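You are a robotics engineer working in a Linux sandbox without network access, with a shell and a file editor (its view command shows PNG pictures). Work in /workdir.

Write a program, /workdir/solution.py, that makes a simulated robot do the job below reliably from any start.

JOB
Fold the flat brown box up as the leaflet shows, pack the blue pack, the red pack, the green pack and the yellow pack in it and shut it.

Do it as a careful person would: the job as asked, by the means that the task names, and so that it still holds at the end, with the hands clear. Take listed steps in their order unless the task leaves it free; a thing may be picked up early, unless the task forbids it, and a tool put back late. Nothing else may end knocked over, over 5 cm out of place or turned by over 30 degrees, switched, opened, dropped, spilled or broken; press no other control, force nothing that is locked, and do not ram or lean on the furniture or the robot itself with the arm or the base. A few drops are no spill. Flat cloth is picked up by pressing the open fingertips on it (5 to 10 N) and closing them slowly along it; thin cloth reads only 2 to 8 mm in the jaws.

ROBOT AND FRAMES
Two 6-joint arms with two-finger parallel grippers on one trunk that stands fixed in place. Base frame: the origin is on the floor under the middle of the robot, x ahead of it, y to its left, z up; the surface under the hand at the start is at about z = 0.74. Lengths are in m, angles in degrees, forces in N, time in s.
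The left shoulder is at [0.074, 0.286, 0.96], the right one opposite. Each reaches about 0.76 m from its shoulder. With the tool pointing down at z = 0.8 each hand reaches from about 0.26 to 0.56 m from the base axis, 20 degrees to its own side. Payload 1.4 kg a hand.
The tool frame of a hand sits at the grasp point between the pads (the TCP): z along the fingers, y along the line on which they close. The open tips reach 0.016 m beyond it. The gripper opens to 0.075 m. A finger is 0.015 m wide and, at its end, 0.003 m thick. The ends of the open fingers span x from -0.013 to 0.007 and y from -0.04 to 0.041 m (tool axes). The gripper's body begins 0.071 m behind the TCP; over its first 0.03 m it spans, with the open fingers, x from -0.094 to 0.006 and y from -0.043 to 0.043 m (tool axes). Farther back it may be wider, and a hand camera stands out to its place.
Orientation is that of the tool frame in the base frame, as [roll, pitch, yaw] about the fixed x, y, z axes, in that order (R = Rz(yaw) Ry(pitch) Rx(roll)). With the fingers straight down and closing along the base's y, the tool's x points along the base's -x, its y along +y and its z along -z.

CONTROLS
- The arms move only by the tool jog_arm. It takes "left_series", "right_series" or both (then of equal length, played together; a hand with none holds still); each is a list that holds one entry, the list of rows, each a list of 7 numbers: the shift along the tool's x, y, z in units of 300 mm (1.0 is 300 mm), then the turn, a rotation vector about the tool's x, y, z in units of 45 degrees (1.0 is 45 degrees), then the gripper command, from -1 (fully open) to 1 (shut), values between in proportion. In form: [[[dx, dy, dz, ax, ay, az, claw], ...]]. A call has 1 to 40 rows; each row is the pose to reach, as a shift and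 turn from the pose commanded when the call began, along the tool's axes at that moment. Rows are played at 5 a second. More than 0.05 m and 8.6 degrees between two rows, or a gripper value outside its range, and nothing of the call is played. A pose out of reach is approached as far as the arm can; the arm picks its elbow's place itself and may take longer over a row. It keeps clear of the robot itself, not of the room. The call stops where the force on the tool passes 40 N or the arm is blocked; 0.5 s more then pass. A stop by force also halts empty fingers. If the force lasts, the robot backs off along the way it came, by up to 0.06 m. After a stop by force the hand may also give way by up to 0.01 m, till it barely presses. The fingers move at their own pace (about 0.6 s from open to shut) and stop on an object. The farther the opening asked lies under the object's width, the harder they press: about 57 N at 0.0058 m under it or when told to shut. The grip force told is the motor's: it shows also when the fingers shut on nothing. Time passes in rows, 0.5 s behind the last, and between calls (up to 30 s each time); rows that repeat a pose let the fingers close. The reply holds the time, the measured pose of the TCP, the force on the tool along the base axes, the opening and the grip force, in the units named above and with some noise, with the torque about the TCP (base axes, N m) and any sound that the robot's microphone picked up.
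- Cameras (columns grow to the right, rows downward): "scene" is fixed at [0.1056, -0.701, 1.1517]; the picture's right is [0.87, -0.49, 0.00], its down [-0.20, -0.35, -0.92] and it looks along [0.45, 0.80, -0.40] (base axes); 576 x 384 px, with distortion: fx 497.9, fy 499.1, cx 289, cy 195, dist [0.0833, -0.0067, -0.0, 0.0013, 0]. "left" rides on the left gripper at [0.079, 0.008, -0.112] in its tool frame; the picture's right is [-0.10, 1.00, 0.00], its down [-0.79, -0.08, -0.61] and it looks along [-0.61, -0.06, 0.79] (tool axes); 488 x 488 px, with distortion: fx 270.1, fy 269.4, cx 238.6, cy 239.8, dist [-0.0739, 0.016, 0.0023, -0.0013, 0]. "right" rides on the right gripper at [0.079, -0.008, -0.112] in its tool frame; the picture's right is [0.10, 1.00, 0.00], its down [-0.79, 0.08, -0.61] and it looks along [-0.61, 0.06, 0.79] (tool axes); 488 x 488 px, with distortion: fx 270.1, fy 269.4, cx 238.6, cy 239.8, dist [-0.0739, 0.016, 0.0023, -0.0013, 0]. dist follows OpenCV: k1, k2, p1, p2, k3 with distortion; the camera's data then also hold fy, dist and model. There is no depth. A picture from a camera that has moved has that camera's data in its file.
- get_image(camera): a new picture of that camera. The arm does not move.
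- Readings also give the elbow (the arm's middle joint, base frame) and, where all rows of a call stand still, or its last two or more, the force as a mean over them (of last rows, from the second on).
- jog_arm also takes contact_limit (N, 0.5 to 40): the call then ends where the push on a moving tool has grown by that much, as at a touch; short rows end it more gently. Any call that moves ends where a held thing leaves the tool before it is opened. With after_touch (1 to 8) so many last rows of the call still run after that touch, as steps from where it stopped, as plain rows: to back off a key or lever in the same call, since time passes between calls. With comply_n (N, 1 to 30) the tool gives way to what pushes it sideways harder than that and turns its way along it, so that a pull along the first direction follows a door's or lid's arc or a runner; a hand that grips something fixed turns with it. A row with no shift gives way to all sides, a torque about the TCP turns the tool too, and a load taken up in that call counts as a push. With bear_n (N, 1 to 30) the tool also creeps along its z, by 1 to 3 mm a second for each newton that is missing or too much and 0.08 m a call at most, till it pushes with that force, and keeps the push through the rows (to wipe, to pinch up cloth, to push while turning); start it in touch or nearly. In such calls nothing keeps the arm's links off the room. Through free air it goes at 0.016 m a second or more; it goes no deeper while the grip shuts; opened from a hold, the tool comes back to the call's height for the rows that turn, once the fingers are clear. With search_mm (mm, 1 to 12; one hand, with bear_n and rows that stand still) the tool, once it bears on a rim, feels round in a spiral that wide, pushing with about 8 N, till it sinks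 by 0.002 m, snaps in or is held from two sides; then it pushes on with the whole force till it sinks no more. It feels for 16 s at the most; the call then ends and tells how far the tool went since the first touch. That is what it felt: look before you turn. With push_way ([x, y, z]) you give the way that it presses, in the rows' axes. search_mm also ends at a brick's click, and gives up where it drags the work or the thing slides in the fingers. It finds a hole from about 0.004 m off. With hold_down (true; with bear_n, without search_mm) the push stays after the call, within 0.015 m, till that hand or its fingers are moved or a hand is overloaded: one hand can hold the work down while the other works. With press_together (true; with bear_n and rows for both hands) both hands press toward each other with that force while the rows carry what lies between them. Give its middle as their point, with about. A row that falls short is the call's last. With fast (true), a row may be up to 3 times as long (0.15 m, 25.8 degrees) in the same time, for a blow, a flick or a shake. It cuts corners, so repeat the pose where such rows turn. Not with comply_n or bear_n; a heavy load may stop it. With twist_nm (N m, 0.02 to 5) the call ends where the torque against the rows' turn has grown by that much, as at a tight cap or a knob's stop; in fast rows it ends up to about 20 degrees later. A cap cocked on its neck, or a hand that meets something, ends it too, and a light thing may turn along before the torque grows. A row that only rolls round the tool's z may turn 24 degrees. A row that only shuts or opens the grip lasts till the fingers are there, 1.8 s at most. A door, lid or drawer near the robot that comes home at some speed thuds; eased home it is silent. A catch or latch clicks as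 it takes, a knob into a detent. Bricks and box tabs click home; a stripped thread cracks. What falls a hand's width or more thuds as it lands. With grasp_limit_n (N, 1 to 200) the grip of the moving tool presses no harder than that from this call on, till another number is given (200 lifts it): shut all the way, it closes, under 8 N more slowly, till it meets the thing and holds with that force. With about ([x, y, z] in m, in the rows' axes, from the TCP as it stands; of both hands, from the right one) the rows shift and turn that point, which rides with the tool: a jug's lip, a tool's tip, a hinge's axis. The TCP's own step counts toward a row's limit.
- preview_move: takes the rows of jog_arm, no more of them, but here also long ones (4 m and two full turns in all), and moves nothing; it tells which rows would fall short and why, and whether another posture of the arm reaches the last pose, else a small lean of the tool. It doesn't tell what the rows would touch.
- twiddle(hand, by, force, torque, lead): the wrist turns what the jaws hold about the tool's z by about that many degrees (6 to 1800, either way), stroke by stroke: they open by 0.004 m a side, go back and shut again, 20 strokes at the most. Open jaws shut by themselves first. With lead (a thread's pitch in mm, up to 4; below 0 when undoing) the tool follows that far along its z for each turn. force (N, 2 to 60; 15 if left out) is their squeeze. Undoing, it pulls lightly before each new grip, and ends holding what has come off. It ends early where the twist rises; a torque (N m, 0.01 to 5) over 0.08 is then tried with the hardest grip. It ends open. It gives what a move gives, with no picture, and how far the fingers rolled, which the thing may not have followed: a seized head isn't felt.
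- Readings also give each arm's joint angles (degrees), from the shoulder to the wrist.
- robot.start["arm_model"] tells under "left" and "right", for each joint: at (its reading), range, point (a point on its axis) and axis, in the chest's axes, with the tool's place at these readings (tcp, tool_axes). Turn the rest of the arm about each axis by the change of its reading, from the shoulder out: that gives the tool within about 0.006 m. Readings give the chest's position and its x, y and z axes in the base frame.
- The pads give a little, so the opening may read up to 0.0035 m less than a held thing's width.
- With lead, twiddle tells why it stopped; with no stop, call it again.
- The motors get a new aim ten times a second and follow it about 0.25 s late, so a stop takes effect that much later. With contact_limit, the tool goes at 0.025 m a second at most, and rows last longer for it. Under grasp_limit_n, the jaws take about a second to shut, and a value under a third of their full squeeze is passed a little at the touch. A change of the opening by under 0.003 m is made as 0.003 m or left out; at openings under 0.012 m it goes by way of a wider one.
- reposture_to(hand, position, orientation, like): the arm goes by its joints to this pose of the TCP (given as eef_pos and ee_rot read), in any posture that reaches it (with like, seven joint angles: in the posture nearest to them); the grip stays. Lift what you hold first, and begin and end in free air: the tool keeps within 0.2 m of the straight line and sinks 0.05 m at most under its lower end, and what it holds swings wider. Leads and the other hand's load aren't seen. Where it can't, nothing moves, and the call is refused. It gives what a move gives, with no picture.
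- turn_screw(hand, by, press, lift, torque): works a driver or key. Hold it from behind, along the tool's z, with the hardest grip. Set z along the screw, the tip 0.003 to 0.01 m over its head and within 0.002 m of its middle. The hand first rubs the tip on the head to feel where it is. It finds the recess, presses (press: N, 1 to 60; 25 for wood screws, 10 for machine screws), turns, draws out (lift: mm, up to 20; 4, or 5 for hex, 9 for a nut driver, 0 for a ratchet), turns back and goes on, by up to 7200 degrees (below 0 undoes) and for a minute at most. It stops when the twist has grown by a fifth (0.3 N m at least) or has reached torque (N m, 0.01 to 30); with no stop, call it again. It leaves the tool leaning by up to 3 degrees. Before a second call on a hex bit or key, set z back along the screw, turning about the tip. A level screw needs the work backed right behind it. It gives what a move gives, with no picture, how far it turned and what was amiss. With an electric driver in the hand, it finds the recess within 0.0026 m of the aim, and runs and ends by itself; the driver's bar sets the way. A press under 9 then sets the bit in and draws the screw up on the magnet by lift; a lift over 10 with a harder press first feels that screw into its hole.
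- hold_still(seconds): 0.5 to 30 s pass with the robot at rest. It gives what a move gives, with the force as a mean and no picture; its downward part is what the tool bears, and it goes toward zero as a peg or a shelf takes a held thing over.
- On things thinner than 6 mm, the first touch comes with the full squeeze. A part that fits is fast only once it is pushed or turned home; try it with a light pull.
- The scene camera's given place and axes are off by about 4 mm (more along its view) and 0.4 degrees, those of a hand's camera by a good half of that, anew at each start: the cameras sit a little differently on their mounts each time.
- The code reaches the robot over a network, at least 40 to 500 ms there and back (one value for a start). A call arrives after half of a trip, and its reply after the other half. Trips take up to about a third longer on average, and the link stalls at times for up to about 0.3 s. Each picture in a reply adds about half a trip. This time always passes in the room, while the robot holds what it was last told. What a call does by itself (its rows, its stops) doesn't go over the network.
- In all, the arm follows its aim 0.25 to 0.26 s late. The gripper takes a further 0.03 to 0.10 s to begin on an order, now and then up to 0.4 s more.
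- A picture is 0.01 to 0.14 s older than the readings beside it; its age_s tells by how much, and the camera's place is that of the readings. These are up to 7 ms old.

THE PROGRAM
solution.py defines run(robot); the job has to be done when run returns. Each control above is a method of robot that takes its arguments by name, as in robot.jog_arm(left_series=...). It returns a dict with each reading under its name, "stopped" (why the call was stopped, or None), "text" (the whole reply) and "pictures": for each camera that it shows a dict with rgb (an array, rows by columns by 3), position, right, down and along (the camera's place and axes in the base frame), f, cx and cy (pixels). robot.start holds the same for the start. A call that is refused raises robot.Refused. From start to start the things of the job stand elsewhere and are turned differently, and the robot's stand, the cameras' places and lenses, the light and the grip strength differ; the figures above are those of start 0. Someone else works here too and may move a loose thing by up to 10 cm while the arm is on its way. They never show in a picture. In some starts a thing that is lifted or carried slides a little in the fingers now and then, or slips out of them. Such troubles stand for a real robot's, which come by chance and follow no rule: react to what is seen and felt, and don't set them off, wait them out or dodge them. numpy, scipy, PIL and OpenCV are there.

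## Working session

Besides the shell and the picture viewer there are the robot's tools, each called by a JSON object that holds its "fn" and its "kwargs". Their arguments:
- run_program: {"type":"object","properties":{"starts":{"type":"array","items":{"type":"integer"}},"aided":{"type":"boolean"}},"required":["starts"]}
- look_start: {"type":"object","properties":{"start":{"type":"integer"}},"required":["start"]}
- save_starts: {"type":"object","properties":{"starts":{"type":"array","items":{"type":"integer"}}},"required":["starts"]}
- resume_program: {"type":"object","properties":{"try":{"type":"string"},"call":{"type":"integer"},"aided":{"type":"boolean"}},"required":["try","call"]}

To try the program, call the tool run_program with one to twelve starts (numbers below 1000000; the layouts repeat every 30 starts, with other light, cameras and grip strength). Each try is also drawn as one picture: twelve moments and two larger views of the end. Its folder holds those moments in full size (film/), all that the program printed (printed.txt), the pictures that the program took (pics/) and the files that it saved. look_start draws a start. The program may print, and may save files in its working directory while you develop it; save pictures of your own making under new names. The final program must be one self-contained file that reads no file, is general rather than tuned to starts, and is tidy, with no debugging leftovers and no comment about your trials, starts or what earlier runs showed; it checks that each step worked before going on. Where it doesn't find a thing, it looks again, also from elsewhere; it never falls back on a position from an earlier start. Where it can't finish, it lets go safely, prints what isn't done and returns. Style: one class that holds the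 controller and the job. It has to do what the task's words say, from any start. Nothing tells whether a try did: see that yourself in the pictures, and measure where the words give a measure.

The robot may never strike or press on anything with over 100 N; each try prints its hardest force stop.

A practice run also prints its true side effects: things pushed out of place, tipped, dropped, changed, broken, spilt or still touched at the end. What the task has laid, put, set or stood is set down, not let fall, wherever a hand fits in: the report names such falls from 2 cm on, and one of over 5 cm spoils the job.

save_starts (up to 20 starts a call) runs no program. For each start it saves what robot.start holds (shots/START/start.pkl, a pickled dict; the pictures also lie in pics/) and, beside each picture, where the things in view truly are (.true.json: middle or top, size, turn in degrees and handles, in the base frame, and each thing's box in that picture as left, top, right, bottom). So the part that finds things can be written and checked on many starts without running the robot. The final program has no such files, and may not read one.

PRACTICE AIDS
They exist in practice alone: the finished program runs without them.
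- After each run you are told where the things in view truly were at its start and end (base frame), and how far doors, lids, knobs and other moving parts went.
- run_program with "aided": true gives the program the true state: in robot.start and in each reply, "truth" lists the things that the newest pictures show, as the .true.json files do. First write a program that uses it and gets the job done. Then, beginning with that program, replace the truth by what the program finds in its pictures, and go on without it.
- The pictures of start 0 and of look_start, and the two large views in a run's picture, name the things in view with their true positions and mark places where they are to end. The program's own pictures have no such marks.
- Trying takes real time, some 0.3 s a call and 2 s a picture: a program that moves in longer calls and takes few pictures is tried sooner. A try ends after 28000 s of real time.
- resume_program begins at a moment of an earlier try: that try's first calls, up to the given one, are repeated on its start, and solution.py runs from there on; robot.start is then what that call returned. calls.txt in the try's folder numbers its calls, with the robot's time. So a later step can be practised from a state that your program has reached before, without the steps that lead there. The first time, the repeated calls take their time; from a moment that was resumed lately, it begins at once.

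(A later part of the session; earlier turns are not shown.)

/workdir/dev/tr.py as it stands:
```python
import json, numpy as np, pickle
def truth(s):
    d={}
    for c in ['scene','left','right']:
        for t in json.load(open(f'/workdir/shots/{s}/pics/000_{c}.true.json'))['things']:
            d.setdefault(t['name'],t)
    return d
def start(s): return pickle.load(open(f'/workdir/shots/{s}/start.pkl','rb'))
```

{"fn": "run_program", "kwargs": {"starts": [14,25], "aided": true}}

```text
start 14: the program ran to its end; ended at 323 s after 163 calls; force stops 0; side effects: none; picture: runs/039_start14/film.png
truly, at the start (base frame, m): flat brown box middle [0.405, 0.094, 0.741], turned -2.0 degrees; blue pack middle [0.277, -0.298, 0.755], turned -61.0 degrees; flat brown box inside top [0.405, 0.095, 0.743], turned -2.0 degrees; red pack middle [0.456, -0.223, 0.754], turned 81.0 degrees; green pack middle [0.317, -0.181, 0.75], turned 179.0 degrees; yellow pack middle [0.385, -0.183, 0.749], turned 22.0 degrees; flat brown box left side middle [0.285, 0.097, 0.741], turned to 0.0 degrees (shut 90.0, open 0.0); flat brown box left front ear middle [0.282, -0.002, 0.741], turned to -0.0 degrees (shut 90.0, open 0.0); flat brown box left back ear middle [0.289, 0.194, 0.741], turned to 0.0 degrees (shut 90.0, open 0.0); flat brown box front wall middle [0.402, -0.003, 0.741], turned to -0.0 degrees (shut 90.0, open 0.0); flat brown box wall top middle [0.401, -0.029, 0.741], turned to -0.0 degrees (shut 90.0, open 0.0); flat brown box inner wall middle [0.4, -0.054, 0.741], turned to 0.0 degrees (shut 90.0, open 0.0); flat brown box back wall middle [0.408, 0.19, 0.741], turned to -0.0 degrees (shut 90.0, open 0.0); flat brown box left lid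 wing middle [0.302, 0.288, 0.741], turned to 0.0 degrees (shut 90.0, open 0.0); flat brown box right side middle [0.524, 0.09, 0.741], turned to 0.0 degrees (shut 90.0, open 0.0); flat brown box right front ear middle [0.52, -0.009, 0.741], turned to -0.0 degrees (shut 90.0, open 0.0)
truly, at the end (base frame, m): flat brown box middle [0.412, 0.266, 0.742], turned -1.0 degrees; blue pack middle [0.277, -0.298, 0.755], turned -61.0 degrees; flat brown box inside top [0.412, 0.268, 0.743], turned -1.0 degrees; red pack middle [0.456, -0.223, 0.754], turned 81.0 degrees; green pack middle [0.317, -0.181, 0.75], turned 179.0 degrees; yellow pack middle [0.385, -0.183, 0.749], turned 22.0 degrees; flat brown box right front ear middle [0.525, 0.166, 0.756], turned to -1.5 degrees (shut 90.0, open 0.0); flat brown box wall top middle [0.411, 0.144, 0.742], turned to 1.4 degrees (shut 90.0, open 0.0); flat brown box front wall middle [0.411, 0.17, 0.742], turned to -0.8 degrees (shut 90.0, open 0.0); flat brown box inner wall middle [0.41, 0.118, 0.742], turned to 0.0 degrees (shut 90.0, open 0.0); flat brown box right side middle [0.526, 0.265, 0.756], turned to 40.5 degrees (shut 90.0, open 0.0); flat brown box left front ear middle [0.334, 0.193, 0.772], turned to 82.3 degrees (shut 90.0, open 0.0); flat brown box right back ear middle [0.51, 0.341, 0.775], turned to 78.8 degrees (shut 90.0, open 0.0); flat brown box left side middle [0.308, 0.268, 0.763], turned to 71.1 degrees (shut 90.0, open 0.0); flat brown box back wall middle [0.413, 0.363, 0.741], turned to 0.2 degrees (shut 90.0, open 0.0); flat brown box left back ear middle [0.333, 0.342, 0.771], turned to 81.2 degrees (shut 90.0, open 0.0)
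truly, parts that move: flat brown box left side turns from 90 (shut) to 0 (open) degrees: 0 at the start, 0 to 145.6 on the way, 71.1 at the end; flat brown box left front ear turns from 90 (shut) to 0 (open) degrees: -0 at the start, -20.7 to 148 on the way, 82.3 at the end; flat brown box left back ear turns from 90 (shut) to 0 (open) degrees: 0 at the start, -21.1 to 146.7 on the way, 81.2 at the end; flat brown box front wall turns from 90 (shut) to 0 (open) degrees: -0 at the start, -0.8 to 0.4 on the way, -0.8 at the end; flat brown box wall top turns from 90 (shut) to 0 (open) degrees: -0 at the start, -0 to 1.4 on the way, 1.4 at the end; flat brown box inner wall turns from 90 (shut) to 0 (open) degrees: 0 at the start, 0 to 0 on the way, 0 at the end; flat brown box back wall turns from 90 (shut) to 0 (open) degrees: -0 at the start, -0 to 0.6 on the way, 0.2 at the end; flat brown box left lid wing turns from 90 (shut) to 0 (open) degrees: 0 at the start, 0 to 0.1 on the way, 0.1 at the end

start 25: the program crashed; ended at 390 s after 182 calls; force stops 0; side effects: none; picture: runs/039_start25/film.png
truly, at the start (base frame, m): flat brown box middle [0.472, 0.164, 0.741], turned -21.0 degrees; blue pack middle [0.363, -0.058, 0.755], turned -115.0 degrees; flat brown box inside top [0.472, 0.166, 0.743], turned -21.0 degrees; red pack middle [0.357, -0.221, 0.754], turned -84.0 degrees; green pack middle [0.446, -0.237, 0.75], turned -105.0 degrees; yellow pack middle [0.589, -0.141, 0.749], turned 142.0 degrees; flat brown box left front ear middle [0.325, 0.115, 0.741], turned to -0.0 degrees (shut 90.0, open 0.0); flat brown box left side middle [0.36, 0.207, 0.741], turned to 0.0 degrees (shut 90.0, open 0.0); flat brown box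 front wall middle [0.437, 0.074, 0.741], turned to -0.0 degrees (shut 90.0, open 0.0); flat brown box wall top middle [0.427, 0.05, 0.741], turned to -0.0 degrees (shut 90.0, open 0.0); flat brown box inner wall middle [0.418, 0.026, 0.741], turned to 0.0 degrees (shut 90.0, open 0.0); flat brown box left back ear middle [0.395, 0.297, 0.741], turned to 0.0 degrees (shut 90.0, open 0.0); flat brown box back wall middle [0.507, 0.255, 0.741], turned to -0.0 degrees (shut 90.0, open 0.0); flat brown box right front ear middle [0.547, 0.029, 0.741], turned to -0.0 degrees (shut 90.0, open 0.0); flat brown box right side middle [0.583, 0.121, 0.741], turned to 0.0 degrees (shut 90.0, open 0.0); flat brown box left lid wing middle [0.439, 0.382, 0.741], turned to 0.0 degrees (shut 90.0, open 0.0)
truly, at the end (base frame, m): flat brown box middle [0.436, 0.268, 0.742], turned 4.0 degrees; blue pack middle [0.363, -0.058, 0.755], turned -115.0 degrees; flat brown box inside top [0.436, 0.27, 0.743], turned 4.0 degrees; red pack middle [0.357, -0.221, 0.754], turned -84.0 degrees; green pack middle [0.446, -0.237, 0.75], turned -105.0 degrees; yellow pack middle [0.589, -0.141, 0.749], turned 142.0 degrees; flat brown box right front ear middle [0.558, 0.177, 0.755], turned to -3.3 degrees (shut 90.0, open 0.0); flat brown box wall top middle [0.445, 0.146, 0.742], turned to 0.5 degrees (shut 90.0, open 0.0); flat brown box front wall middle [0.443, 0.171, 0.742], turned to -0.0 degrees (shut 90.0, open 0.0); flat brown box inner wall middle [0.446, 0.12, 0.742], turned to -0.0 degrees (shut 90.0, open 0.0); flat brown box right side middle [0.55, 0.276, 0.756], turned to 39.8 degrees (shut 90.0, open 0.0); flat brown box left front ear middle [0.365, 0.188, 0.772], turned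 to 82.1 degrees (shut 90.0, open 0.0); flat brown box right back ear middle [0.529, 0.35, 0.775], turned to 79.0 degrees (shut 90.0, open 0.0); flat brown box left side middle [0.333, 0.261, 0.763], turned to 71.3 degrees (shut 90.0, open 0.0); flat brown box back wall middle [0.43, 0.365, 0.742], turned to -0.0 degrees (shut 90.0, open 0.0); flat brown box left back ear middle [0.352, 0.338, 0.771], turned to 79.7 degrees (shut 90.0, open 0.0)
truly, parts that move: flat brown box left front ear turns from 90 (shut) to 0 (open) degrees: -0 at the start, -21.6 to 147.8 on the way, 82.1 at the end; flat brown box left side turns from 90 (shut) to 0 (open) degrees: 0 at the start, 0 to 144 on the way, 71.3 at the end; flat brown box front wall turns from 90 (shut) to 0 (open) degrees: -0 at the start, -0.1 to 0.3 on the way, -0 at the end; flat brown box wall top turns from 90 (shut) to 0 (open) degrees: -0 at the start, -0 to 0.5 on the way, 0.5 at the end; flat brown box inner wall turns from 90 (shut) to 0 (open) degrees: 0 at the start, 0 to 0 on the way, -0 at the end; flat brown box left back ear turns from 90 (shut) to 0 (open) degrees: 0 at the start, -21.6 to 144.3 on the way, 79.7 at the end; flat brown box back wall turns from 90 (shut) to 0 (open) degrees: -0 at the start, -0.1 to 0.5 on the way, -0 at the end; flat brown box right front ear turns from 90 (shut) to 0 (open) degrees: -0 at the start, -19.2 to 0.1 on the way, -3.3 at the end
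Traceback (most recent call last):
  File "solution.py", line 13, in run
    print('==',name); b.fold_ear('left',name)
                      ~~~~~~~~~~^^^^^^^^^^^^^
  File "/workdir/dev/core.py", line 792, in fold_ear
    raise Trouble('the %s does not stay folded in' % name)
core.Trouble: the right front ear does not stay folded in
```

```bash
cd /workdir; ./o
```

```text
#### /workdir/runs/039_start14
    20 true ([0.405, 0.094, 0.741], -2.0, 0) 
    est [0.95 0.95 0.95 0.93 1.  ] [0.4024 0.0914] -1.8 
== near
top 23 l tip [-107.     2.2   15.1] err [-11.4   2.2  -4.1] rot [0.9 3.6 0.3] F [-6.  1. 28.] w 47.5 N 8.8
    24 true ([0.404, 0.094, 0.741], -2.0, 0) LS 51
    27 true ([0.405, 0.094, 0.742], -2.0, 0) LS 26
    est [0.92 1.01] [0.4004 0.0928] -1.8 LS 23 LFE 1 LBE 2
top 29 l tip [-80.1  -0.9   4.9] err [ 12.   -0.9 -14.4] rot [-0.6 -2.8 -0.8] F [-3.  1. 27.] w 20.7 N 0.1
    30 true ([0.403, 0.094, 0.741], -2.0, 0) LS 124
    33 true ([0.403, 0.094, 0.742], -2.0, 0) LS 64
    est [0.95 0.95] [0.3981 0.0935] -1.7 LS 67 LBE 1
closed 35 l tip [-64.7  -1.6   5.2] err [-8.  -1.6 -2.9] rot [ 0.3  1.6 -0.2] F [-5. -0. 26.] w 27.0 N 6.4
    36 true ([0.403, 0.094, 0.741], -2.0, 0) LBE -15 LFE -15 LS 142
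flat 37 l tip [-64.9  -0.7   5. ] err [-7.6 -0.7 -1.5] rot [-0.5  1.9  0.4] F [-2. -0. 24.] w 26.8 N 5.2
    38 true ([0.403, 0.094, 0.741], -2.0, 0) LBE -21 LFE -21 LS 146
    41 true ([0.404, 0.094, 0.742], -2.0, 0) LBE -5 LFE -5 LS 83
    est [0.96 0.99] [0.3987 0.0933] -1.6 LS 85 LFE -5 LBE -2
(array([-96.5,  -0. ,   0. ]), (-1, 0), 36)
gripped 44 l tip [-99.3   1.1  17.5] err [0. 0. 0.] rot [0. 0. 0.] F [ 1. -1.  1.] w 31.7 N 0.2
    45 true ([0.404, 0.094, 0.742], -2.0, 0) LBE -5 LFE -5 LS 83
slid 46 l tip [-103.   244.3   19.8] err [0. 0. 0.] rot [0. 0. 0.] F [ 1. -0. -1.] w 2.3 N 32.1
    47 true ([0.402, 0.305, 0.745], 0.0, 1) LBE -5 BW 1 LFE -5 LS 89
    50 true ([0.402, 0.304, 0.742], 0.0, 0) LBE -5 LFE -5 LS 83
    est [0.95 0.99] [0.3972 0.3063] 0.3 LS 86 LFE -4 LBE -4
gripped 53 l tip [-101.8    0.2   19.3] err [0. 0. 0.] rot [0. 0. 0.] F [-1.  0.  0.] w 34.6 N 0.0
    54 true ([0.402, 0.304, 0.742], 0.0, 0) LBE -5 LFE -5 LS 83
slid 55 l tip [-89.1  32.5  20.1] err [0. 0. 0.] rot [0. 0. 0.] F [-0. -2.  2.] w 2.3 N 32.1
    56 true ([0.407, 0.319, 0.741], 0.0, 0) LBE -5 LFE -5 LS 89
    59 true ([0.407, 0.319, 0.742], 0.0, 0) LBE -5 LFE -5 LS 83
    est [0.96 0.99] [0.4019 0.3213] -0.1 LS 86 LFE -3 LBE -3
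    68 true ([0.407, 0.319, 0.742], 0.0, 0) LBE -5 LFE -5 LS 83 RFE 1 RBE 1
    est [0.92 0.97 0.97 0.99 0.99] [0.4053 0.3188] -0.3 LS 85 LFE -4 LBE -4
== far
top 71 l tip [72.7  0.5 -0.3] err [-22.9   0.5 -19.6] rot [-1.1  5.  -0.1] F [ 7.  1. 20.] w 25.6 N 0.1
    72 true ([0.405, 0.319, 0.741], 0.0, 0) LBE -5 LS 83 RFE 1 RS 20 RBE 1
    75 true ([0.405, 0.319, 0.742], 0.0, 0) LBE -5 LFE -5 LS 83 RFE 1 RS 20 RBE 1
    est [0.98 0.97] [0.4045 0.3188] -0.1 LS 84 LFE -4 LBE -4 RS 20
top 77 l tip [72.4  0.3 -0.2] err [-20.4   0.3 -19.4] rot [-1.3  4.   0.1] F [ 6.  2. 20.] w 26.4 N 0.1
    78 true ([0.406, 0.319, 0.741], 0.0, 0) LBE -5 LS 83 RFE 1 RS 113 RBE 1
    81 true ([0.406, 0.319, 0.742], 0.0, 0) LBE -5 LFE -5 LS 83 RFE 1 RS 57 RBE 1
    est [0.96 0.97] [0.4045 0.3187] -0.1 LS 83 LFE -4 LBE -3 RS 57 RFE 1
closed 83 l tip [59.5  0.4  3.5] err [-0.9  0.4 -3.3] rot [-1.  -0.6  0.5] F [ 6.  2. 18.] w 19.2 N 7.0
    84 true ([0.403, 0.319, 0.741], -1.0, 0) LBE -5 LFE -5 LS 83 RFE -10 RS 141 RBE -10
flat 85 l tip [62.5 -0.1 -3.3] err [ 1.7 -0.1 -8.9] rot [-0.5 -0.4  0.7] F [ 4.  0. 21.] w 19.0 N 5.6
    86 true ([0.403, 0.319, 0.741], -1.0, 0) LBE -5 LS 83 RFE -11 RS 141 RBE -12
    89 true ([0.392, 0.318, 0.742], -1.0, 0) LBE -5 LFE -5 LS 83 RS 81
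    est [0.94 0.97] [0.3912 0.3184] -1.2 LS 83 LFE -5 LBE -3 RS 82
gripped 92 l tip [-104.9    0.6   16. ] err [0. 0. 0.] rot [0. 0. 0.] F [-0.  1.  1.] w 35.0 N 0.0
    93 true ([0.392, 0.318, 0.742], -1.0, 0) LBE -5 LFE -5 LS 83 RS 81
slid 94 l tip [-86.3  18.6  19.6] err [0. 0. 0.] rot [0. 0. 0.] F [-0. -0.  0.] w 2.3 N 49.3
    95 true ([0.405, 0.328, 0.742], 0.0, 0) LBE -5 LFE -5 LS 90 RS 81
    98 true ([0.405, 0.328, 0.742], 0.0, 0) LBE -5 LFE -5 LS 83 RS 81
    est [0.96 0.99] [0.3999 0.3303] -0.1 LS 85 LFE -4 LBE -4 RS 81 RFE -1
MARK 98 sides t 162.7
== left back ear
swept 101 l tip [-53.2 100.    1.2] err [-2.7  1.  -3.7] rot [ 0.9  0.2 -0.3] F [ 2. -0. 18.] w 25.6 N 0.5
    102 true ([0.404, 0.328, 0.742], 0.0, 0) LBE 71 LS 83 RS 81
    105 true ([0.404, 0.328, 0.742], 0.0, 0) LBE 38 LFE -5 LS 78 RS 81
    est [0.83 0.98] [0.3996 0.3274] -0.2 LS 82 LFE -4 LBE 35 RS 82
swept 108 l tip [-48.4  51.3   1.2] err [ 2.1 -0.2 -4.4] rot [ 1.1 -0.9 -0.6] F [ 2. -1. 18.] w 51.9 N 0.1
    109 true ([0.403, 0.329, 0.741], 0.0, 0) LBE 147 LFE -5 LS 72 RS 81
    112 true ([0.402, 0.33, 0.742], 0.0, 0) LBE 81 LFE -5 LS 72 RS 81
    est [0.91 0.99] [0.3984 0.3289] -0.3 LS 74 LFE -4 LBE 81 RS 82 RFE -1
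== right back ear
swept 115 l tip [ 43.5 101.1  -0.5] err [-7.   2.1 -5.4] rot [0.3 1.6 0.4] F [-2. -0. 22.] w 26.4 N 0.1
    116 true ([0.403, 0.33, 0.742], 0.0, 0) LBE 81 LS 72 RS 81 RBE 77
    119 true ([0.402, 0.33, 0.742], 0.0, 0) LBE 81 LFE -5 LS 72 RS 77 RBE 41
    est [0.96 1.  ] [0.4016 0.329 ] -0.3 LS 70 LFE -4 LBE 82 RS 78 RFE -1 RBE 39
swept 122 l tip [43.  51.4  0.1] err [-7.4 -0.1 -5.6] rot [-0.4  2.1  0.8] F [-2. -0. 21.] w 52.2 N 0.1
    123 true ([0.403, 0.331, 0.741], 0.0, 0) LBE 81 LS 72 RS 69 RBE 143
    126 true ([0.402, 0.331, 0.742], 0.0, 0) LBE 81 LFE -5 LS 72 RS 68 RBE 79
    est [0.58 0.97] [0.4008 0.3302] -0.3 LS 72 LFE -5 LBE 82 RS 69 RFE -1 RBE 78
gripped 129 l tip [-103.4    2.1   17. ] err [0. 0. 0.] rot [0. 0. 0.] F [-0. -1.  0.] w 30.0 N 0.0
    130 true ([0.402, 0.331, 0.742], 0.0, 0) LBE 81 LFE -5 LS 72 RS 68 RBE 79
slid 131 l tip [-96.7 -69.8  20. ] err [0. 0. 0.] rot [0. 0. 0.] F [-1.  0.  1.] w 2.3 N 32.1
    132 true ([0.404, 0.269, 0.742], -1.0, 0) LBE 81 LFE -5 LS 90 RS 68 RBE 79
    135 true ([0.404, 0.269, 0.742], -1.0, 0) LBE 81 LFE -5 LS 83 RS 68 RBE 79
    est [0.93 0.97] [0.4007 0.2696] -0.6 LS 84 LFE -4 LBE 82 RS 68 RFE -1 RBE 77
== left front ear
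swept 138 l tip [ -51.3 -100.8    1.9] err [-0.8 -1.8 -3. ] rot [-1.5  0.1  0.7] F [ 1.  0. 20.] w 25.5 N 0.2
    139 true ([0.403, 0.269, 0.742], -1.0, 0) LBE 81 LFE 74 LS 84 RS 68 RBE 79
    142 true ([0.403, 0.269, 0.742], -1.0, 0) LBE 81 LFE 40 LS 78 RS 68 RBE 79
    est [0.93 0.94] [0.3971 0.2686] -0.4 LS 81 LFE 39 LBE 82 RS 70 RFE -1 RBE 77
swept 145 l tip [-48.7 -50.4   2.7] err [ 1.7  1.2 -2.9] rot [-0.9 -0.6  1.2] F [ 2.  2. 19.] w 51.7 N 0.1
    146 true ([0.403, 0.268, 0.741], -1.0, 0) LBE 81 LFE 148 LS 72 RS 68 RBE 79
    149 true ([0.402, 0.267, 0.742], -1.0, 0) LBE 81 LFE 82 LS 71 RS 68 RBE 79
    est [0.86 0.94] [0.3968 0.2668] -0.6 LS 74 LFE 84 LBE 81 RS 70 RFE -1 RBE 78
== right front ear
swept 152 l tip [  44.3 -103.2   -0.7] err [-6.2 -4.2 -5.6] rot [-0.9  1.5  0.3] F [-2.  1. 22.] w 25.3 N 0.0
    153 true ([0.41, 0.265, 0.742], 1.0, 0) LBE 81 LFE 82 LS 71 RFE -1 RS 67 RBE 79
    156 true ([0.41, 0.265, 0.742], 1.0, 0) LBE 81 LFE 82 LS 71 RFE -1 RS 67 RBE 79
    est [0.94 0.98] [0.408  0.2642] 1.1 LS 72 LFE 84 LBE 81 RS 68 RFE -2 RBE 78
swept 159 l tip [  59.4 -103.8   -0.6] err [ 8.9 -4.8 -5.5] rot [-1.  -2.  -0.4] F [-2.  1. 21.] w 25.6 N 0.0
    160 true ([0.413, 0.266, 0.742], 0.0, 0) LBE 81 LFE 82 LS 71 RFE -2 RS 41 RBE 79
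    163 true ([0.412, 0.266, 0.742], -1.0, 0) LBE 81 WT 1 LFE 82 FW -1 LS 71 RFE -2 RS 40 RBE 79
    est [0.61 0.89] [0.4105 0.2646] -0.6 LS 69 LFE 84 LBE 81 RS 64 RFE 103 RBE 78
MARK 163 ears t 322.8
#### /workdir/runs/039_start25
    20 true ([0.472, 0.164, 0.741], -21.0, 0) 
    est [0.96 0.96 0.98 0.97 0.99] [0.473  0.1639] 338.8 
== near
top 23 l tip [-104.1   47.1   15. ] err [-8.5 -2.9 -5.1] rot [-0.4  3.   0.4] F [-3.  2. 28.] w 51.1 N 9.2
    24 true ([0.469, 0.165, 0.741], -21.0, 0) LS 54
    27 true ([0.469, 0.165, 0.742], -21.0, 0) LS 27
    est [0.85 0.99] [0.4693 0.1669] 338.6 LS 25 LFE 2 LBE -1
top 30 l tip [-80.6 -48.8   4. ] err [ 10.8   1.2 -16.1] rot [ 0.1 -2.6  1. ] F [-3.  1. 26.] w 19.6 N 0.3
    31 true ([0.467, 0.166, 0.741], -21.0, 0) LS 132
    34 true ([0.467, 0.166, 0.742], -21.0, 0) LBE -1 LS 65 LFE -1
    est [0.98 1.03] [0.4658 0.1642] 338.4 LS 67 LFE -1
closed 36 l tip [-65.3 -47.4   4.7] err [-8.6  2.6 -4.3] rot [1.5 2.2 0.5] F [-4.  2. 25.] w 27.4 N 6.5
    37 true ([0.467, 0.166, 0.741], -21.0, 0) LBE -14 LS 141 LFE -14
flat 38 l tip [-68.  -47.1   3.8] err [-10.7   2.9  -3.5] rot [1.7 1.7 0.3] F [-1.  0. 25.] w 27.0 N 5.0
    39 true ([0.467, 0.166, 0.741], -21.0, 0) LBE -22 LS 144 LFE -22
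    42 true ([0.467, 0.166, 0.742], -21.0, 0) LBE -5 LS 82 LFE -5
    est [0.87 1.  ] [0.4663 0.1651] 338.4 LS 84 LFE -5 LBE -3
(array([-96.5, -50. ,   0. ]), (1, 10), 36)
gripped 45 l tip [-100.6    0.9   17.9] err [0. 0. 0.] rot [0. 0. 0.] F [-1. -0.  1.] w 25.5 N 0.0
    46 true ([0.467, 0.166, 0.742], -21.0, 0) LBE -5 LS 82 LFE -5
slid 47 l tip [-192.6  111.5   17.2] err [0. 0. 0.] rot [0. 0. 0.] F [ 2. -0. -1.] w 2.2 N 31.0
    48 true ([0.425, 0.339, 0.743], 0.0, 1) LBE -5 LS 90 LFE -5
    51 true ([0.425, 0.339, 0.742], 0.0, 0) LBE -5 LS 82 LFE -5
    est [0.96 0.94] [0.4245 0.34  ] 360.1 LS 83 LFE -5 LBE -5
    60 true ([0.425, 0.339, 0.742], 0.0, 0) LBE -5 LS 82 LFE -5
    est [0.96 0.96 1.   0.98 0.95] [0.4252 0.3395] 360.1 LS 84 LFE -5 LBE -5
== far
top 63 l tip [61.7 -6.  -6.6] err [-33.9  -6.  -25.8] rot [-2.4  7.   0.4] F [ 5.  1. 22.] w 7.0 N 0.0
    64 true ([0.419, 0.339, 0.741], 0.0, 0) LBE -5 LS 82 LFE -5 RS 7
    67 true ([0.421, 0.339, 0.742], 0.0, 0) LBE -5 LS 82 LFE -5 RS 7
    est [0.95 0.95] [0.4222 0.3402] 359.9 LS 82 LFE -4 LBE -4 RS 8 RFE -1 RBE -1
top 69 l tip [75.  -5.8  4.7] err [-20.2  -5.8 -14.6] rot [-2.1  4.3  0.1] F [ 6. -0. 24.] w 49.6 N 9.3
    70 true ([0.4, 0.338, 0.741], -2.0, 0) LS 82 RS 48
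    73 true ([0.402, 0.338, 0.742], -1.0, 0) LBE -5 LS 82 LFE -5 RS 23
    est [0.94 0.93] [0.403  0.3396] 358.6 LS 81 LFE -4 LBE -5 RS 24 RFE -1 RBE -1
top 75 l tip [59.5 -5.4 -2.8] err [-32.3  -5.4 -22. ] rot [-2.   6.7  0.4] F [ 3. -0. 24.] w 9.2 N 10.6
    76 true ([0.391, 0.337, 0.741], -2.0, 0) LBE -5 LS 82 RFE -2 RS 135 RBE -2
    79 true ([0.393, 0.337, 0.742], -2.0, 0) LBE -5 LS 82 LFE -5 RFE -1 RS 68 RBE -1
    est [0.91 0.91] [0.3934 0.3387] 358.1 LS 80 LFE -3 LBE -4 RS 69 RFE -2 RBE -1
closed 81 l tip [52.3 -5.5  3.1] err [-3.7 -5.5 -5.3] rot [-2.1  0.4 -0.4] F [ 6. -0. 20.] w 28.1 N 6.5
    82 true ([0.391, 0.337, 0.741], -2.0, 0) LBE -5 LS 82 LFE -5 RFE -12 RS 143 RBE -12
flat 83 l tip [54.1 -5.6 -2.1] err [-2.6 -5.6 -8.7] rot [-2.3  1.  -0.2] F [ 2.  0. 24.] w 27.8 N 4.6
    84 true ([0.391, 0.337, 0.741], -2.0, 0) LBE -5 LS 82 LFE -5 RFE -19 RS 145 RBE -20
    87 true ([0.387, 0.337, 0.742], -2.0, 0) LBE -5 LS 82 LFE -5 RFE -4 RS 83 RBE -4
    est [0.91 0.91] [0.3872 0.3377] 357.6 LS 80 LFE -3 LBE -4 RS 84 RFE -4 RBE -4
gripped 90 l tip [-103.8   -1.2   17.2] err [0. 0. 0.] rot [0. 0. 0.] F [-0. -0.  1.] w 25.5 N 0.0
    91 true ([0.387, 0.337, 0.742], -2.0, 0) LBE -5 LS 82 LFE -5 RS 83
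slid 92 l tip [-54.1  -0.6  19.4] err [0. 0. 0.] rot [0. 0. 0.] F [-1. -1.  0.] w 2.2 N 30.9
    93 true ([0.431, 0.339, 0.743], 0.0, 1) LBE -5 LS 89 LFE -5 RS 83
    96 true ([0.431, 0.339, 0.742], 0.0, 0) LBE -5 LS 82 LFE -5 RFE -4 RS 83 RBE -4
    est [0.93 0.93] [0.43   0.3396] 359.5 LS 83 LFE -5 LBE -5 RS 84 RFE -5 RBE -4
MARK 96 sides t 177.8
== left back ear
swept 99 l tip [-54.8  97.1   0.1] err [-4.3 -1.9 -4.8] rot [ 0.4  0.4 -0.3] F [ 2.  0. 18.] w 26.3 N 0.3
    100 true ([0.43, 0.339, 0.742], 0.0, 0) LBE 76 LS 82 LFE -5 RS 83 RBE -4
    103 true ([0.43, 0.339, 0.742], 0.0, 0) LBE 40 LS 77 LFE -5 RFE -4 RS 83 RBE -4
    est [0.85 0.89] [0.4276 0.3384] 359.1 LS 81 LFE -5 LBE 39 RS 82 RFE -5 RBE -4
swept 106 l tip [-48.2  50.9   0.7] err [ 2.3 -0.6 -5. ] rot [ 0.6 -0.9 -0.7] F [ 2. -1. 18.] w 51.8 N 0.4
    107 true ([0.43, 0.34, 0.741], 0.0, 0) LBE 144 LS 71 RS 83 RBE -4
    110 true ([0.429, 0.34, 0.742], 0.0, 0) LBE 80 LS 70 LFE -5 RFE -4 RS 83 RBE -4
    est [0.78 0.8 ] [0.4234 0.3401] 358.1 LS 76 LFE -2 LBE 84 RS 78 RFE -5 RBE -5
== right back ear
swept 113 l tip [ 45.4 101.2  -1.8] err [-5.1  2.2 -6.7] rot [-0.1  1.3  0.4] F [-2. -0. 20.] w 27.8 N 0.1
    114 true ([0.429, 0.34, 0.742], 0.0, 0) LBE 80 LS 70 RS 82 RBE 79
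    117 true ([0.429, 0.34, 0.742], 0.0, 0) LBE 80 LS 70 LFE -5 RFE -4 RS 79 RBE 42
    est [1.  0.9] [0.43   0.3403] 359.7 LS 69 LFE -2 LBE 81 RS 80 RFE -5 RBE 41
swept 120 l tip [41.9 49.4 -0.9] err [-8.6 -2.1 -6.6] rot [-1.1  2.3  0.3] F [-2. -0. 20.] w 52.2 N 0.0
    121 true ([0.429, 0.341, 0.741], 0.0, 0) LBE 80 LS 70 RFE -4 RS 72 RBE 143
    124 true ([0.429, 0.341, 0.742], 0.0, 0) LBE 80 LS 70 LFE -5 RFE -4 RS 72 RBE 79
    est [0.64 0.88] [0.4303 0.3405] 359.9 LS 69 LFE -2 LBE 81 RS 73 RFE -8 RBE 79
gripped 127 l tip [-102.9    0.2   16.9] err [0. 0. 0.] rot [0. 0. 0.] F [0. 0. 0.] w 36.3 N 0.1
    128 true ([0.429, 0.341, 0.742], 0.0, 0) LBE 80 LS 70 LFE -5 RS 72 RBE 79
slid 129 l tip [-97.6 -82.6  20.5] err [0. 0. 0.] rot [0. 0. 0.] F [-1.  2.  1.] w 2.2 N 27.4
    130 true ([0.43, 0.277, 0.742], 0.0, 0) LBE 80 LS 90 LFE -5 RS 72 RBE 79
    133 true ([0.43, 0.277, 0.742], 0.0, 0) LBE 80 LS 83 LFE -5 RFE -4 RS 72 RBE 79
    est [0.89 0.95] [0.4296 0.2765] 360.0 LS 83 LFE -5 LBE 80 RS 72 RFE -5 RBE 79
== left front ear
swept 136 l tip [ -53.  -101.     0.9] err [-2.5 -2.  -4. ] rot [-1.7  0.7  0.6] F [ 2.  0. 20.] w 25.9 N 0.0
    137 true ([0.43, 0.276, 0.742], 0.0, 0) LBE 80 LS 84 LFE 73 RFE -4 RS 72 RBE 79
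    140 true ([0.43, 0.276, 0.742], 0.0, 0) LBE 80 LS 78 LFE 39 RFE -4 RS 72 RBE 79
    est [0.92 0.98] [0.4283 0.2768] 359.7 LS 80 LFE 40 LBE 80 RS 71 RFE -6 RBE 78
swept 143 l tip [-51.1 -49.9   1.9] err [-0.6  1.6 -3.7] rot [-0.9 -0.1  1. ] F [ 3.  2. 19.] w 52.2 N 0.2
    144 true ([0.429, 0.275, 0.741], 0.0, 0) LBE 80 LS 72 LFE 148 RFE -4 RS 72 RBE 79
    147 true ([0.429, 0.275, 0.742], 0.0, 0) LBE 80 LS 71 LFE 82 RFE -4 RS 72 RBE 79
    est [0.83 0.94] [0.4272 0.2748] 359.6 LS 72 LFE 84 LBE 80 RS 72 RFE -5 RBE 78
== right front ear
swept 150 l tip [  53.8 -103.2   -0.8] err [ 3.3 -4.2 -5.7] rot [-1.  -0.4  0.3] F [-1.  1. 21.] w 27.8 N 0.1
    151 true ([0.433, 0.272, 0.742], 2.0, 0) LBE 80 LS 71 LFE 82 RFE -4 RS 52 RBE 79
    154 true ([0.432, 0.273, 0.742], 2.0, 0) LBE 80 LS 71 LFE 82 RFE -4 RS 52 RBE 79
    est [0.94 0.96] [0.4339 0.2728] 361.7 LS 71 LFE 85 LBE 80 RS 54 RFE -5 RBE 78
swept 157 l tip [  53.3 -100.5   -0.9] err [ 2.9 -1.5 -5.8] rot [-0.6 -0.6  0.6] F [-2.  1. 21.] w 26.3 N 0.1
    158 true ([0.436, 0.271, 0.742], 3.0, 0) LBE 80 LS 71 LFE 82 RFE -3 RS 45 RBE 79
    161 true ([0.435, 0.271, 0.742], 3.0, 0) LBE 80 LS 71 LFE 82 RFE -3 RS 45 RBE 79
    est [0.93 0.97] [0.4363 0.2709] 362.7 LS 72 LFE 84 LBE 79 RS 46 RFE -4 RBE 78
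swept 164 l tip [ 53.3 -99.2  -0.7] err [ 2.8 -0.2 -5.6] rot [-0.3 -0.6  0.3] F [-1.  1. 22.] w 26.3 N 0.1
    165 true ([0.436, 0.27, 0.742], 3.0, 0) LBE 80 LS 71 LFE 82 RFE -3 RS 42 RBE 79
    168 true ([0.435, 0.27, 0.742], 3.0, 0) LBE 80 LS 71 LFE 82 RFE -3 RS 42 RBE 79
    est [0.96 0.97] [0.4371 0.2699] 363.1 LS 72 LFE 84 LBE 79 RS 43 RFE -4 RBE 78
swept 171 l tip [ 55.8 -96.    0.2] err [ 5.3  3.1 -4.7] rot [ 0.3 -0.9 -0. ] F [ 1.  1. 22.] w 26.3 N 0.1
    172 true ([0.437, 0.269, 0.742], 4.0, 0) LBE 80 LS 71 LFE 82 RFE -3 RS 41 RBE 79
    175 true ([0.436, 0.269, 0.742], 4.0, 0) LBE 80 LS 71 LFE 82 RFE -3 RS 41 RBE 79
    est [0.96 0.95] [0.4374 0.2686] 363.6 LS 72 LFE 85 LBE 79 RS 41 RFE -4 RBE 78
swept 178 l tip [ 51.  -99.9  -0.6] err [ 0.5 -0.9 -5.5] rot [-0.7 -0.2  0.7] F [ 2. -0. 20.] w 27.0 N 0.2
    179 true ([0.438, 0.268, 0.742], 4.0, 0) LBE 80 LS 71 LFE 82 RFE -3 RS 40 RBE 79
    182 true ([0.436, 0.268, 0.742], 4.0, 0) LBE 80 LS 71 LFE 82 RFE -3 RS 40 RBE 79
    est [0.98 0.96] [0.4375 0.2673] 363.9 LS 72 LFE 84 LBE 79 RS 40 RFE -4 RBE 78
  File "solution.py", line 13, in run
    print('==',name); b.fold_ear('left',name)
                      ~~~~~~~~~~^^^^^^^^^^^^^
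  File "/workdir/dev/core.py", line 792, in fold_ear
    raise Trouble('the %s does not stay folded in' % name)
core.Trouble: the right front ear does not stay folded in
```

```bash
cd /workdir/dev; cat > an10.py <<'E'
from devkit import *
from tr import truth
for s in range(30):
    T=truth(s); t=T['flat brown box']
    print(s,t['centre'][:2],t['yaw'],' '.join('%s(%.2f,%.2f,%d)'%(k[0],*v['centre'][:2],v['yaw']) for k,v in sorted(T.items()) if 'pack' in k and 'goal' not in k))
E
python3 an10.py
```

```text
0 [0.477, 0.073] 33.0 b(0.36,-0.26,114) g(0.66,-0.15,54) r(0.49,-0.22,-149) y(0.74,-0.15,-45)
1 [0.413, 0.143] 153.0 b(0.30,-0.24,-100) g(0.42,-0.20,-67) r(0.54,-0.20,136) y(0.58,0.00,-115)
2 [0.476, 0.093] -10.0 b(0.39,-0.18,-106) g(0.60,-0.23,-100) r(0.36,-0.34,-83) y(0.59,-0.31,-106)
3 [0.463, 0.147] -2.0 b(0.45,-0.10,168) g(0.38,-0.20,-75) r(0.66,-0.18,59) y(0.55,-0.13,-102)
4 [0.49, 0.014] 0.0 b(0.51,-0.31,86) g(0.67,-0.18,29) r(0.62,-0.31,153) y(0.38,-0.21,-117)
5 [0.481, 0.143] 23.0 b(0.40,-0.16,-110) g(0.58,-0.10,63) r(0.48,-0.24,-108) y(0.57,-0.16,-110)
6 [0.376, 0.165] -12.0 b(0.27,-0.10,66) g(0.49,-0.05,49) r(0.39,-0.21,-58) y(0.51,-0.16,-35)
7 [0.496, 0.138] 12.0 b(0.46,-0.26,-102) g(0.48,-0.12,-158) r(0.35,-0.06,-95) y(0.36,-0.22,115)
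8 [0.431, 0.177] -7.0 b(0.69,-0.06,73) g(0.53,-0.18,-70) r(0.50,-0.07,61) y(0.35,-0.22,70)
9 [0.475, 0.093] 9.0 b(0.59,-0.18,123) g(0.59,-0.29,-20) r(0.44,-0.23,-90) y(0.75,-0.25,48)
10 [0.412, 0.234] -18.0 b(0.49,-0.09,86) g(0.38,-0.13,65) r(0.60,0.09,106) y(0.59,-0.15,-103)
11 [0.495, 0.164] -13.0 b(0.50,-0.14,-175) g(0.62,-0.15,86) r(0.36,-0.15,-110) y(0.57,-0.06,-12)
12 [0.434, 0.06] -6.0 b(0.31,-0.26,132) g(0.43,-0.22,37) r(0.57,-0.11,68) y(0.59,-0.31,161)
13 [0.476, 0.086] -19.0 b(0.37,-0.18,73) g(0.64,-0.15,-13) r(0.49,-0.18,-128) y(0.69,-0.08,136)
14 [0.405, 0.094] -2.0 b(0.28,-0.30,-61) g(0.32,-0.18,179) r(0.46,-0.22,81) y(0.39,-0.18,22)
15 [0.418, 0.19] 30.0 b(0.53,-0.25,129) g(0.48,-0.06,47) r(0.48,-0.13,3) y(0.33,-0.03,82)
16 [0.441, 0.141] 46.0 b(0.53,-0.10,-129) g(0.48,-0.23,30) r(0.36,-0.17,-55) y(0.64,-0.25,-26)
17 [0.441, 0.08] 10.0 b(0.67,-0.13,75) g(0.53,-0.23,-23) r(0.44,-0.14,-161) y(0.30,-0.16,62)
18 [0.534, 0.173] 43.0 b(0.48,-0.21,-79) g(0.42,-0.02,-106) r(0.64,-0.15,-145) y(0.53,-0.32,162)
19 [0.394, 0.084] 19.0 b(0.36,-0.34,23) g(0.55,-0.21,-35) r(0.34,-0.23,98) y(0.51,-0.09,0)
20 [0.465, 0.172] -16.0 b(0.66,-0.07,-72) g(0.51,-0.13,-161) r(0.44,-0.05,-20) y(0.46,-0.20,-112)
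21 [0.527, 0.224] 21.0 b(0.30,-0.05,72) g(0.50,-0.01,-155) r(0.38,-0.14,9) y(0.36,0.04,78)
22 [0.453, 0.222] -10.0 b(0.42,-0.02,-114) g(0.55,-0.02,-137) r(0.45,-0.12,-6) y(0.62,-0.14,158)
23 [0.496, 0.146] -172.0 b(0.51,-0.23,-163) g(0.68,-0.32,-90) r(0.44,-0.33,69) y(0.62,-0.19,38)
24 [0.481, -0.014] 3.0 b(0.46,-0.29,171) g(0.48,-0.23,-2) r(0.33,-0.28,31) y(0.57,-0.37,16)
25 [0.472, 0.164] -21.0 b(0.36,-0.06,-115) g(0.45,-0.24,-105) r(0.36,-0.22,-84) y(0.59,-0.14,142)
26 [0.54, 0.18] 30.0 b(0.75,-0.10,84) g(0.60,-0.14,157) r(0.41,-0.07,-83) y(0.66,-0.03,-105)
27 [0.514, 0.248] -11.0 b(0.43,0.04,-4) g(0.58,-0.01,101) r(0.49,-0.21,166) y(0.67,-0.05,-38)
28 [0.43, 0.207] 3.0 b(0.32,-0.19,106) g(0.30,-0.04,-111) r(0.44,-0.18,-152) y(0.60,-0.06,-155)
29 [0.453, 0.057] -30.0 b(0.55,-0.32,-20) g(0.62,-0.08,-121) r(0.49,-0.21,27) y(0.61,-0.22,80)
```

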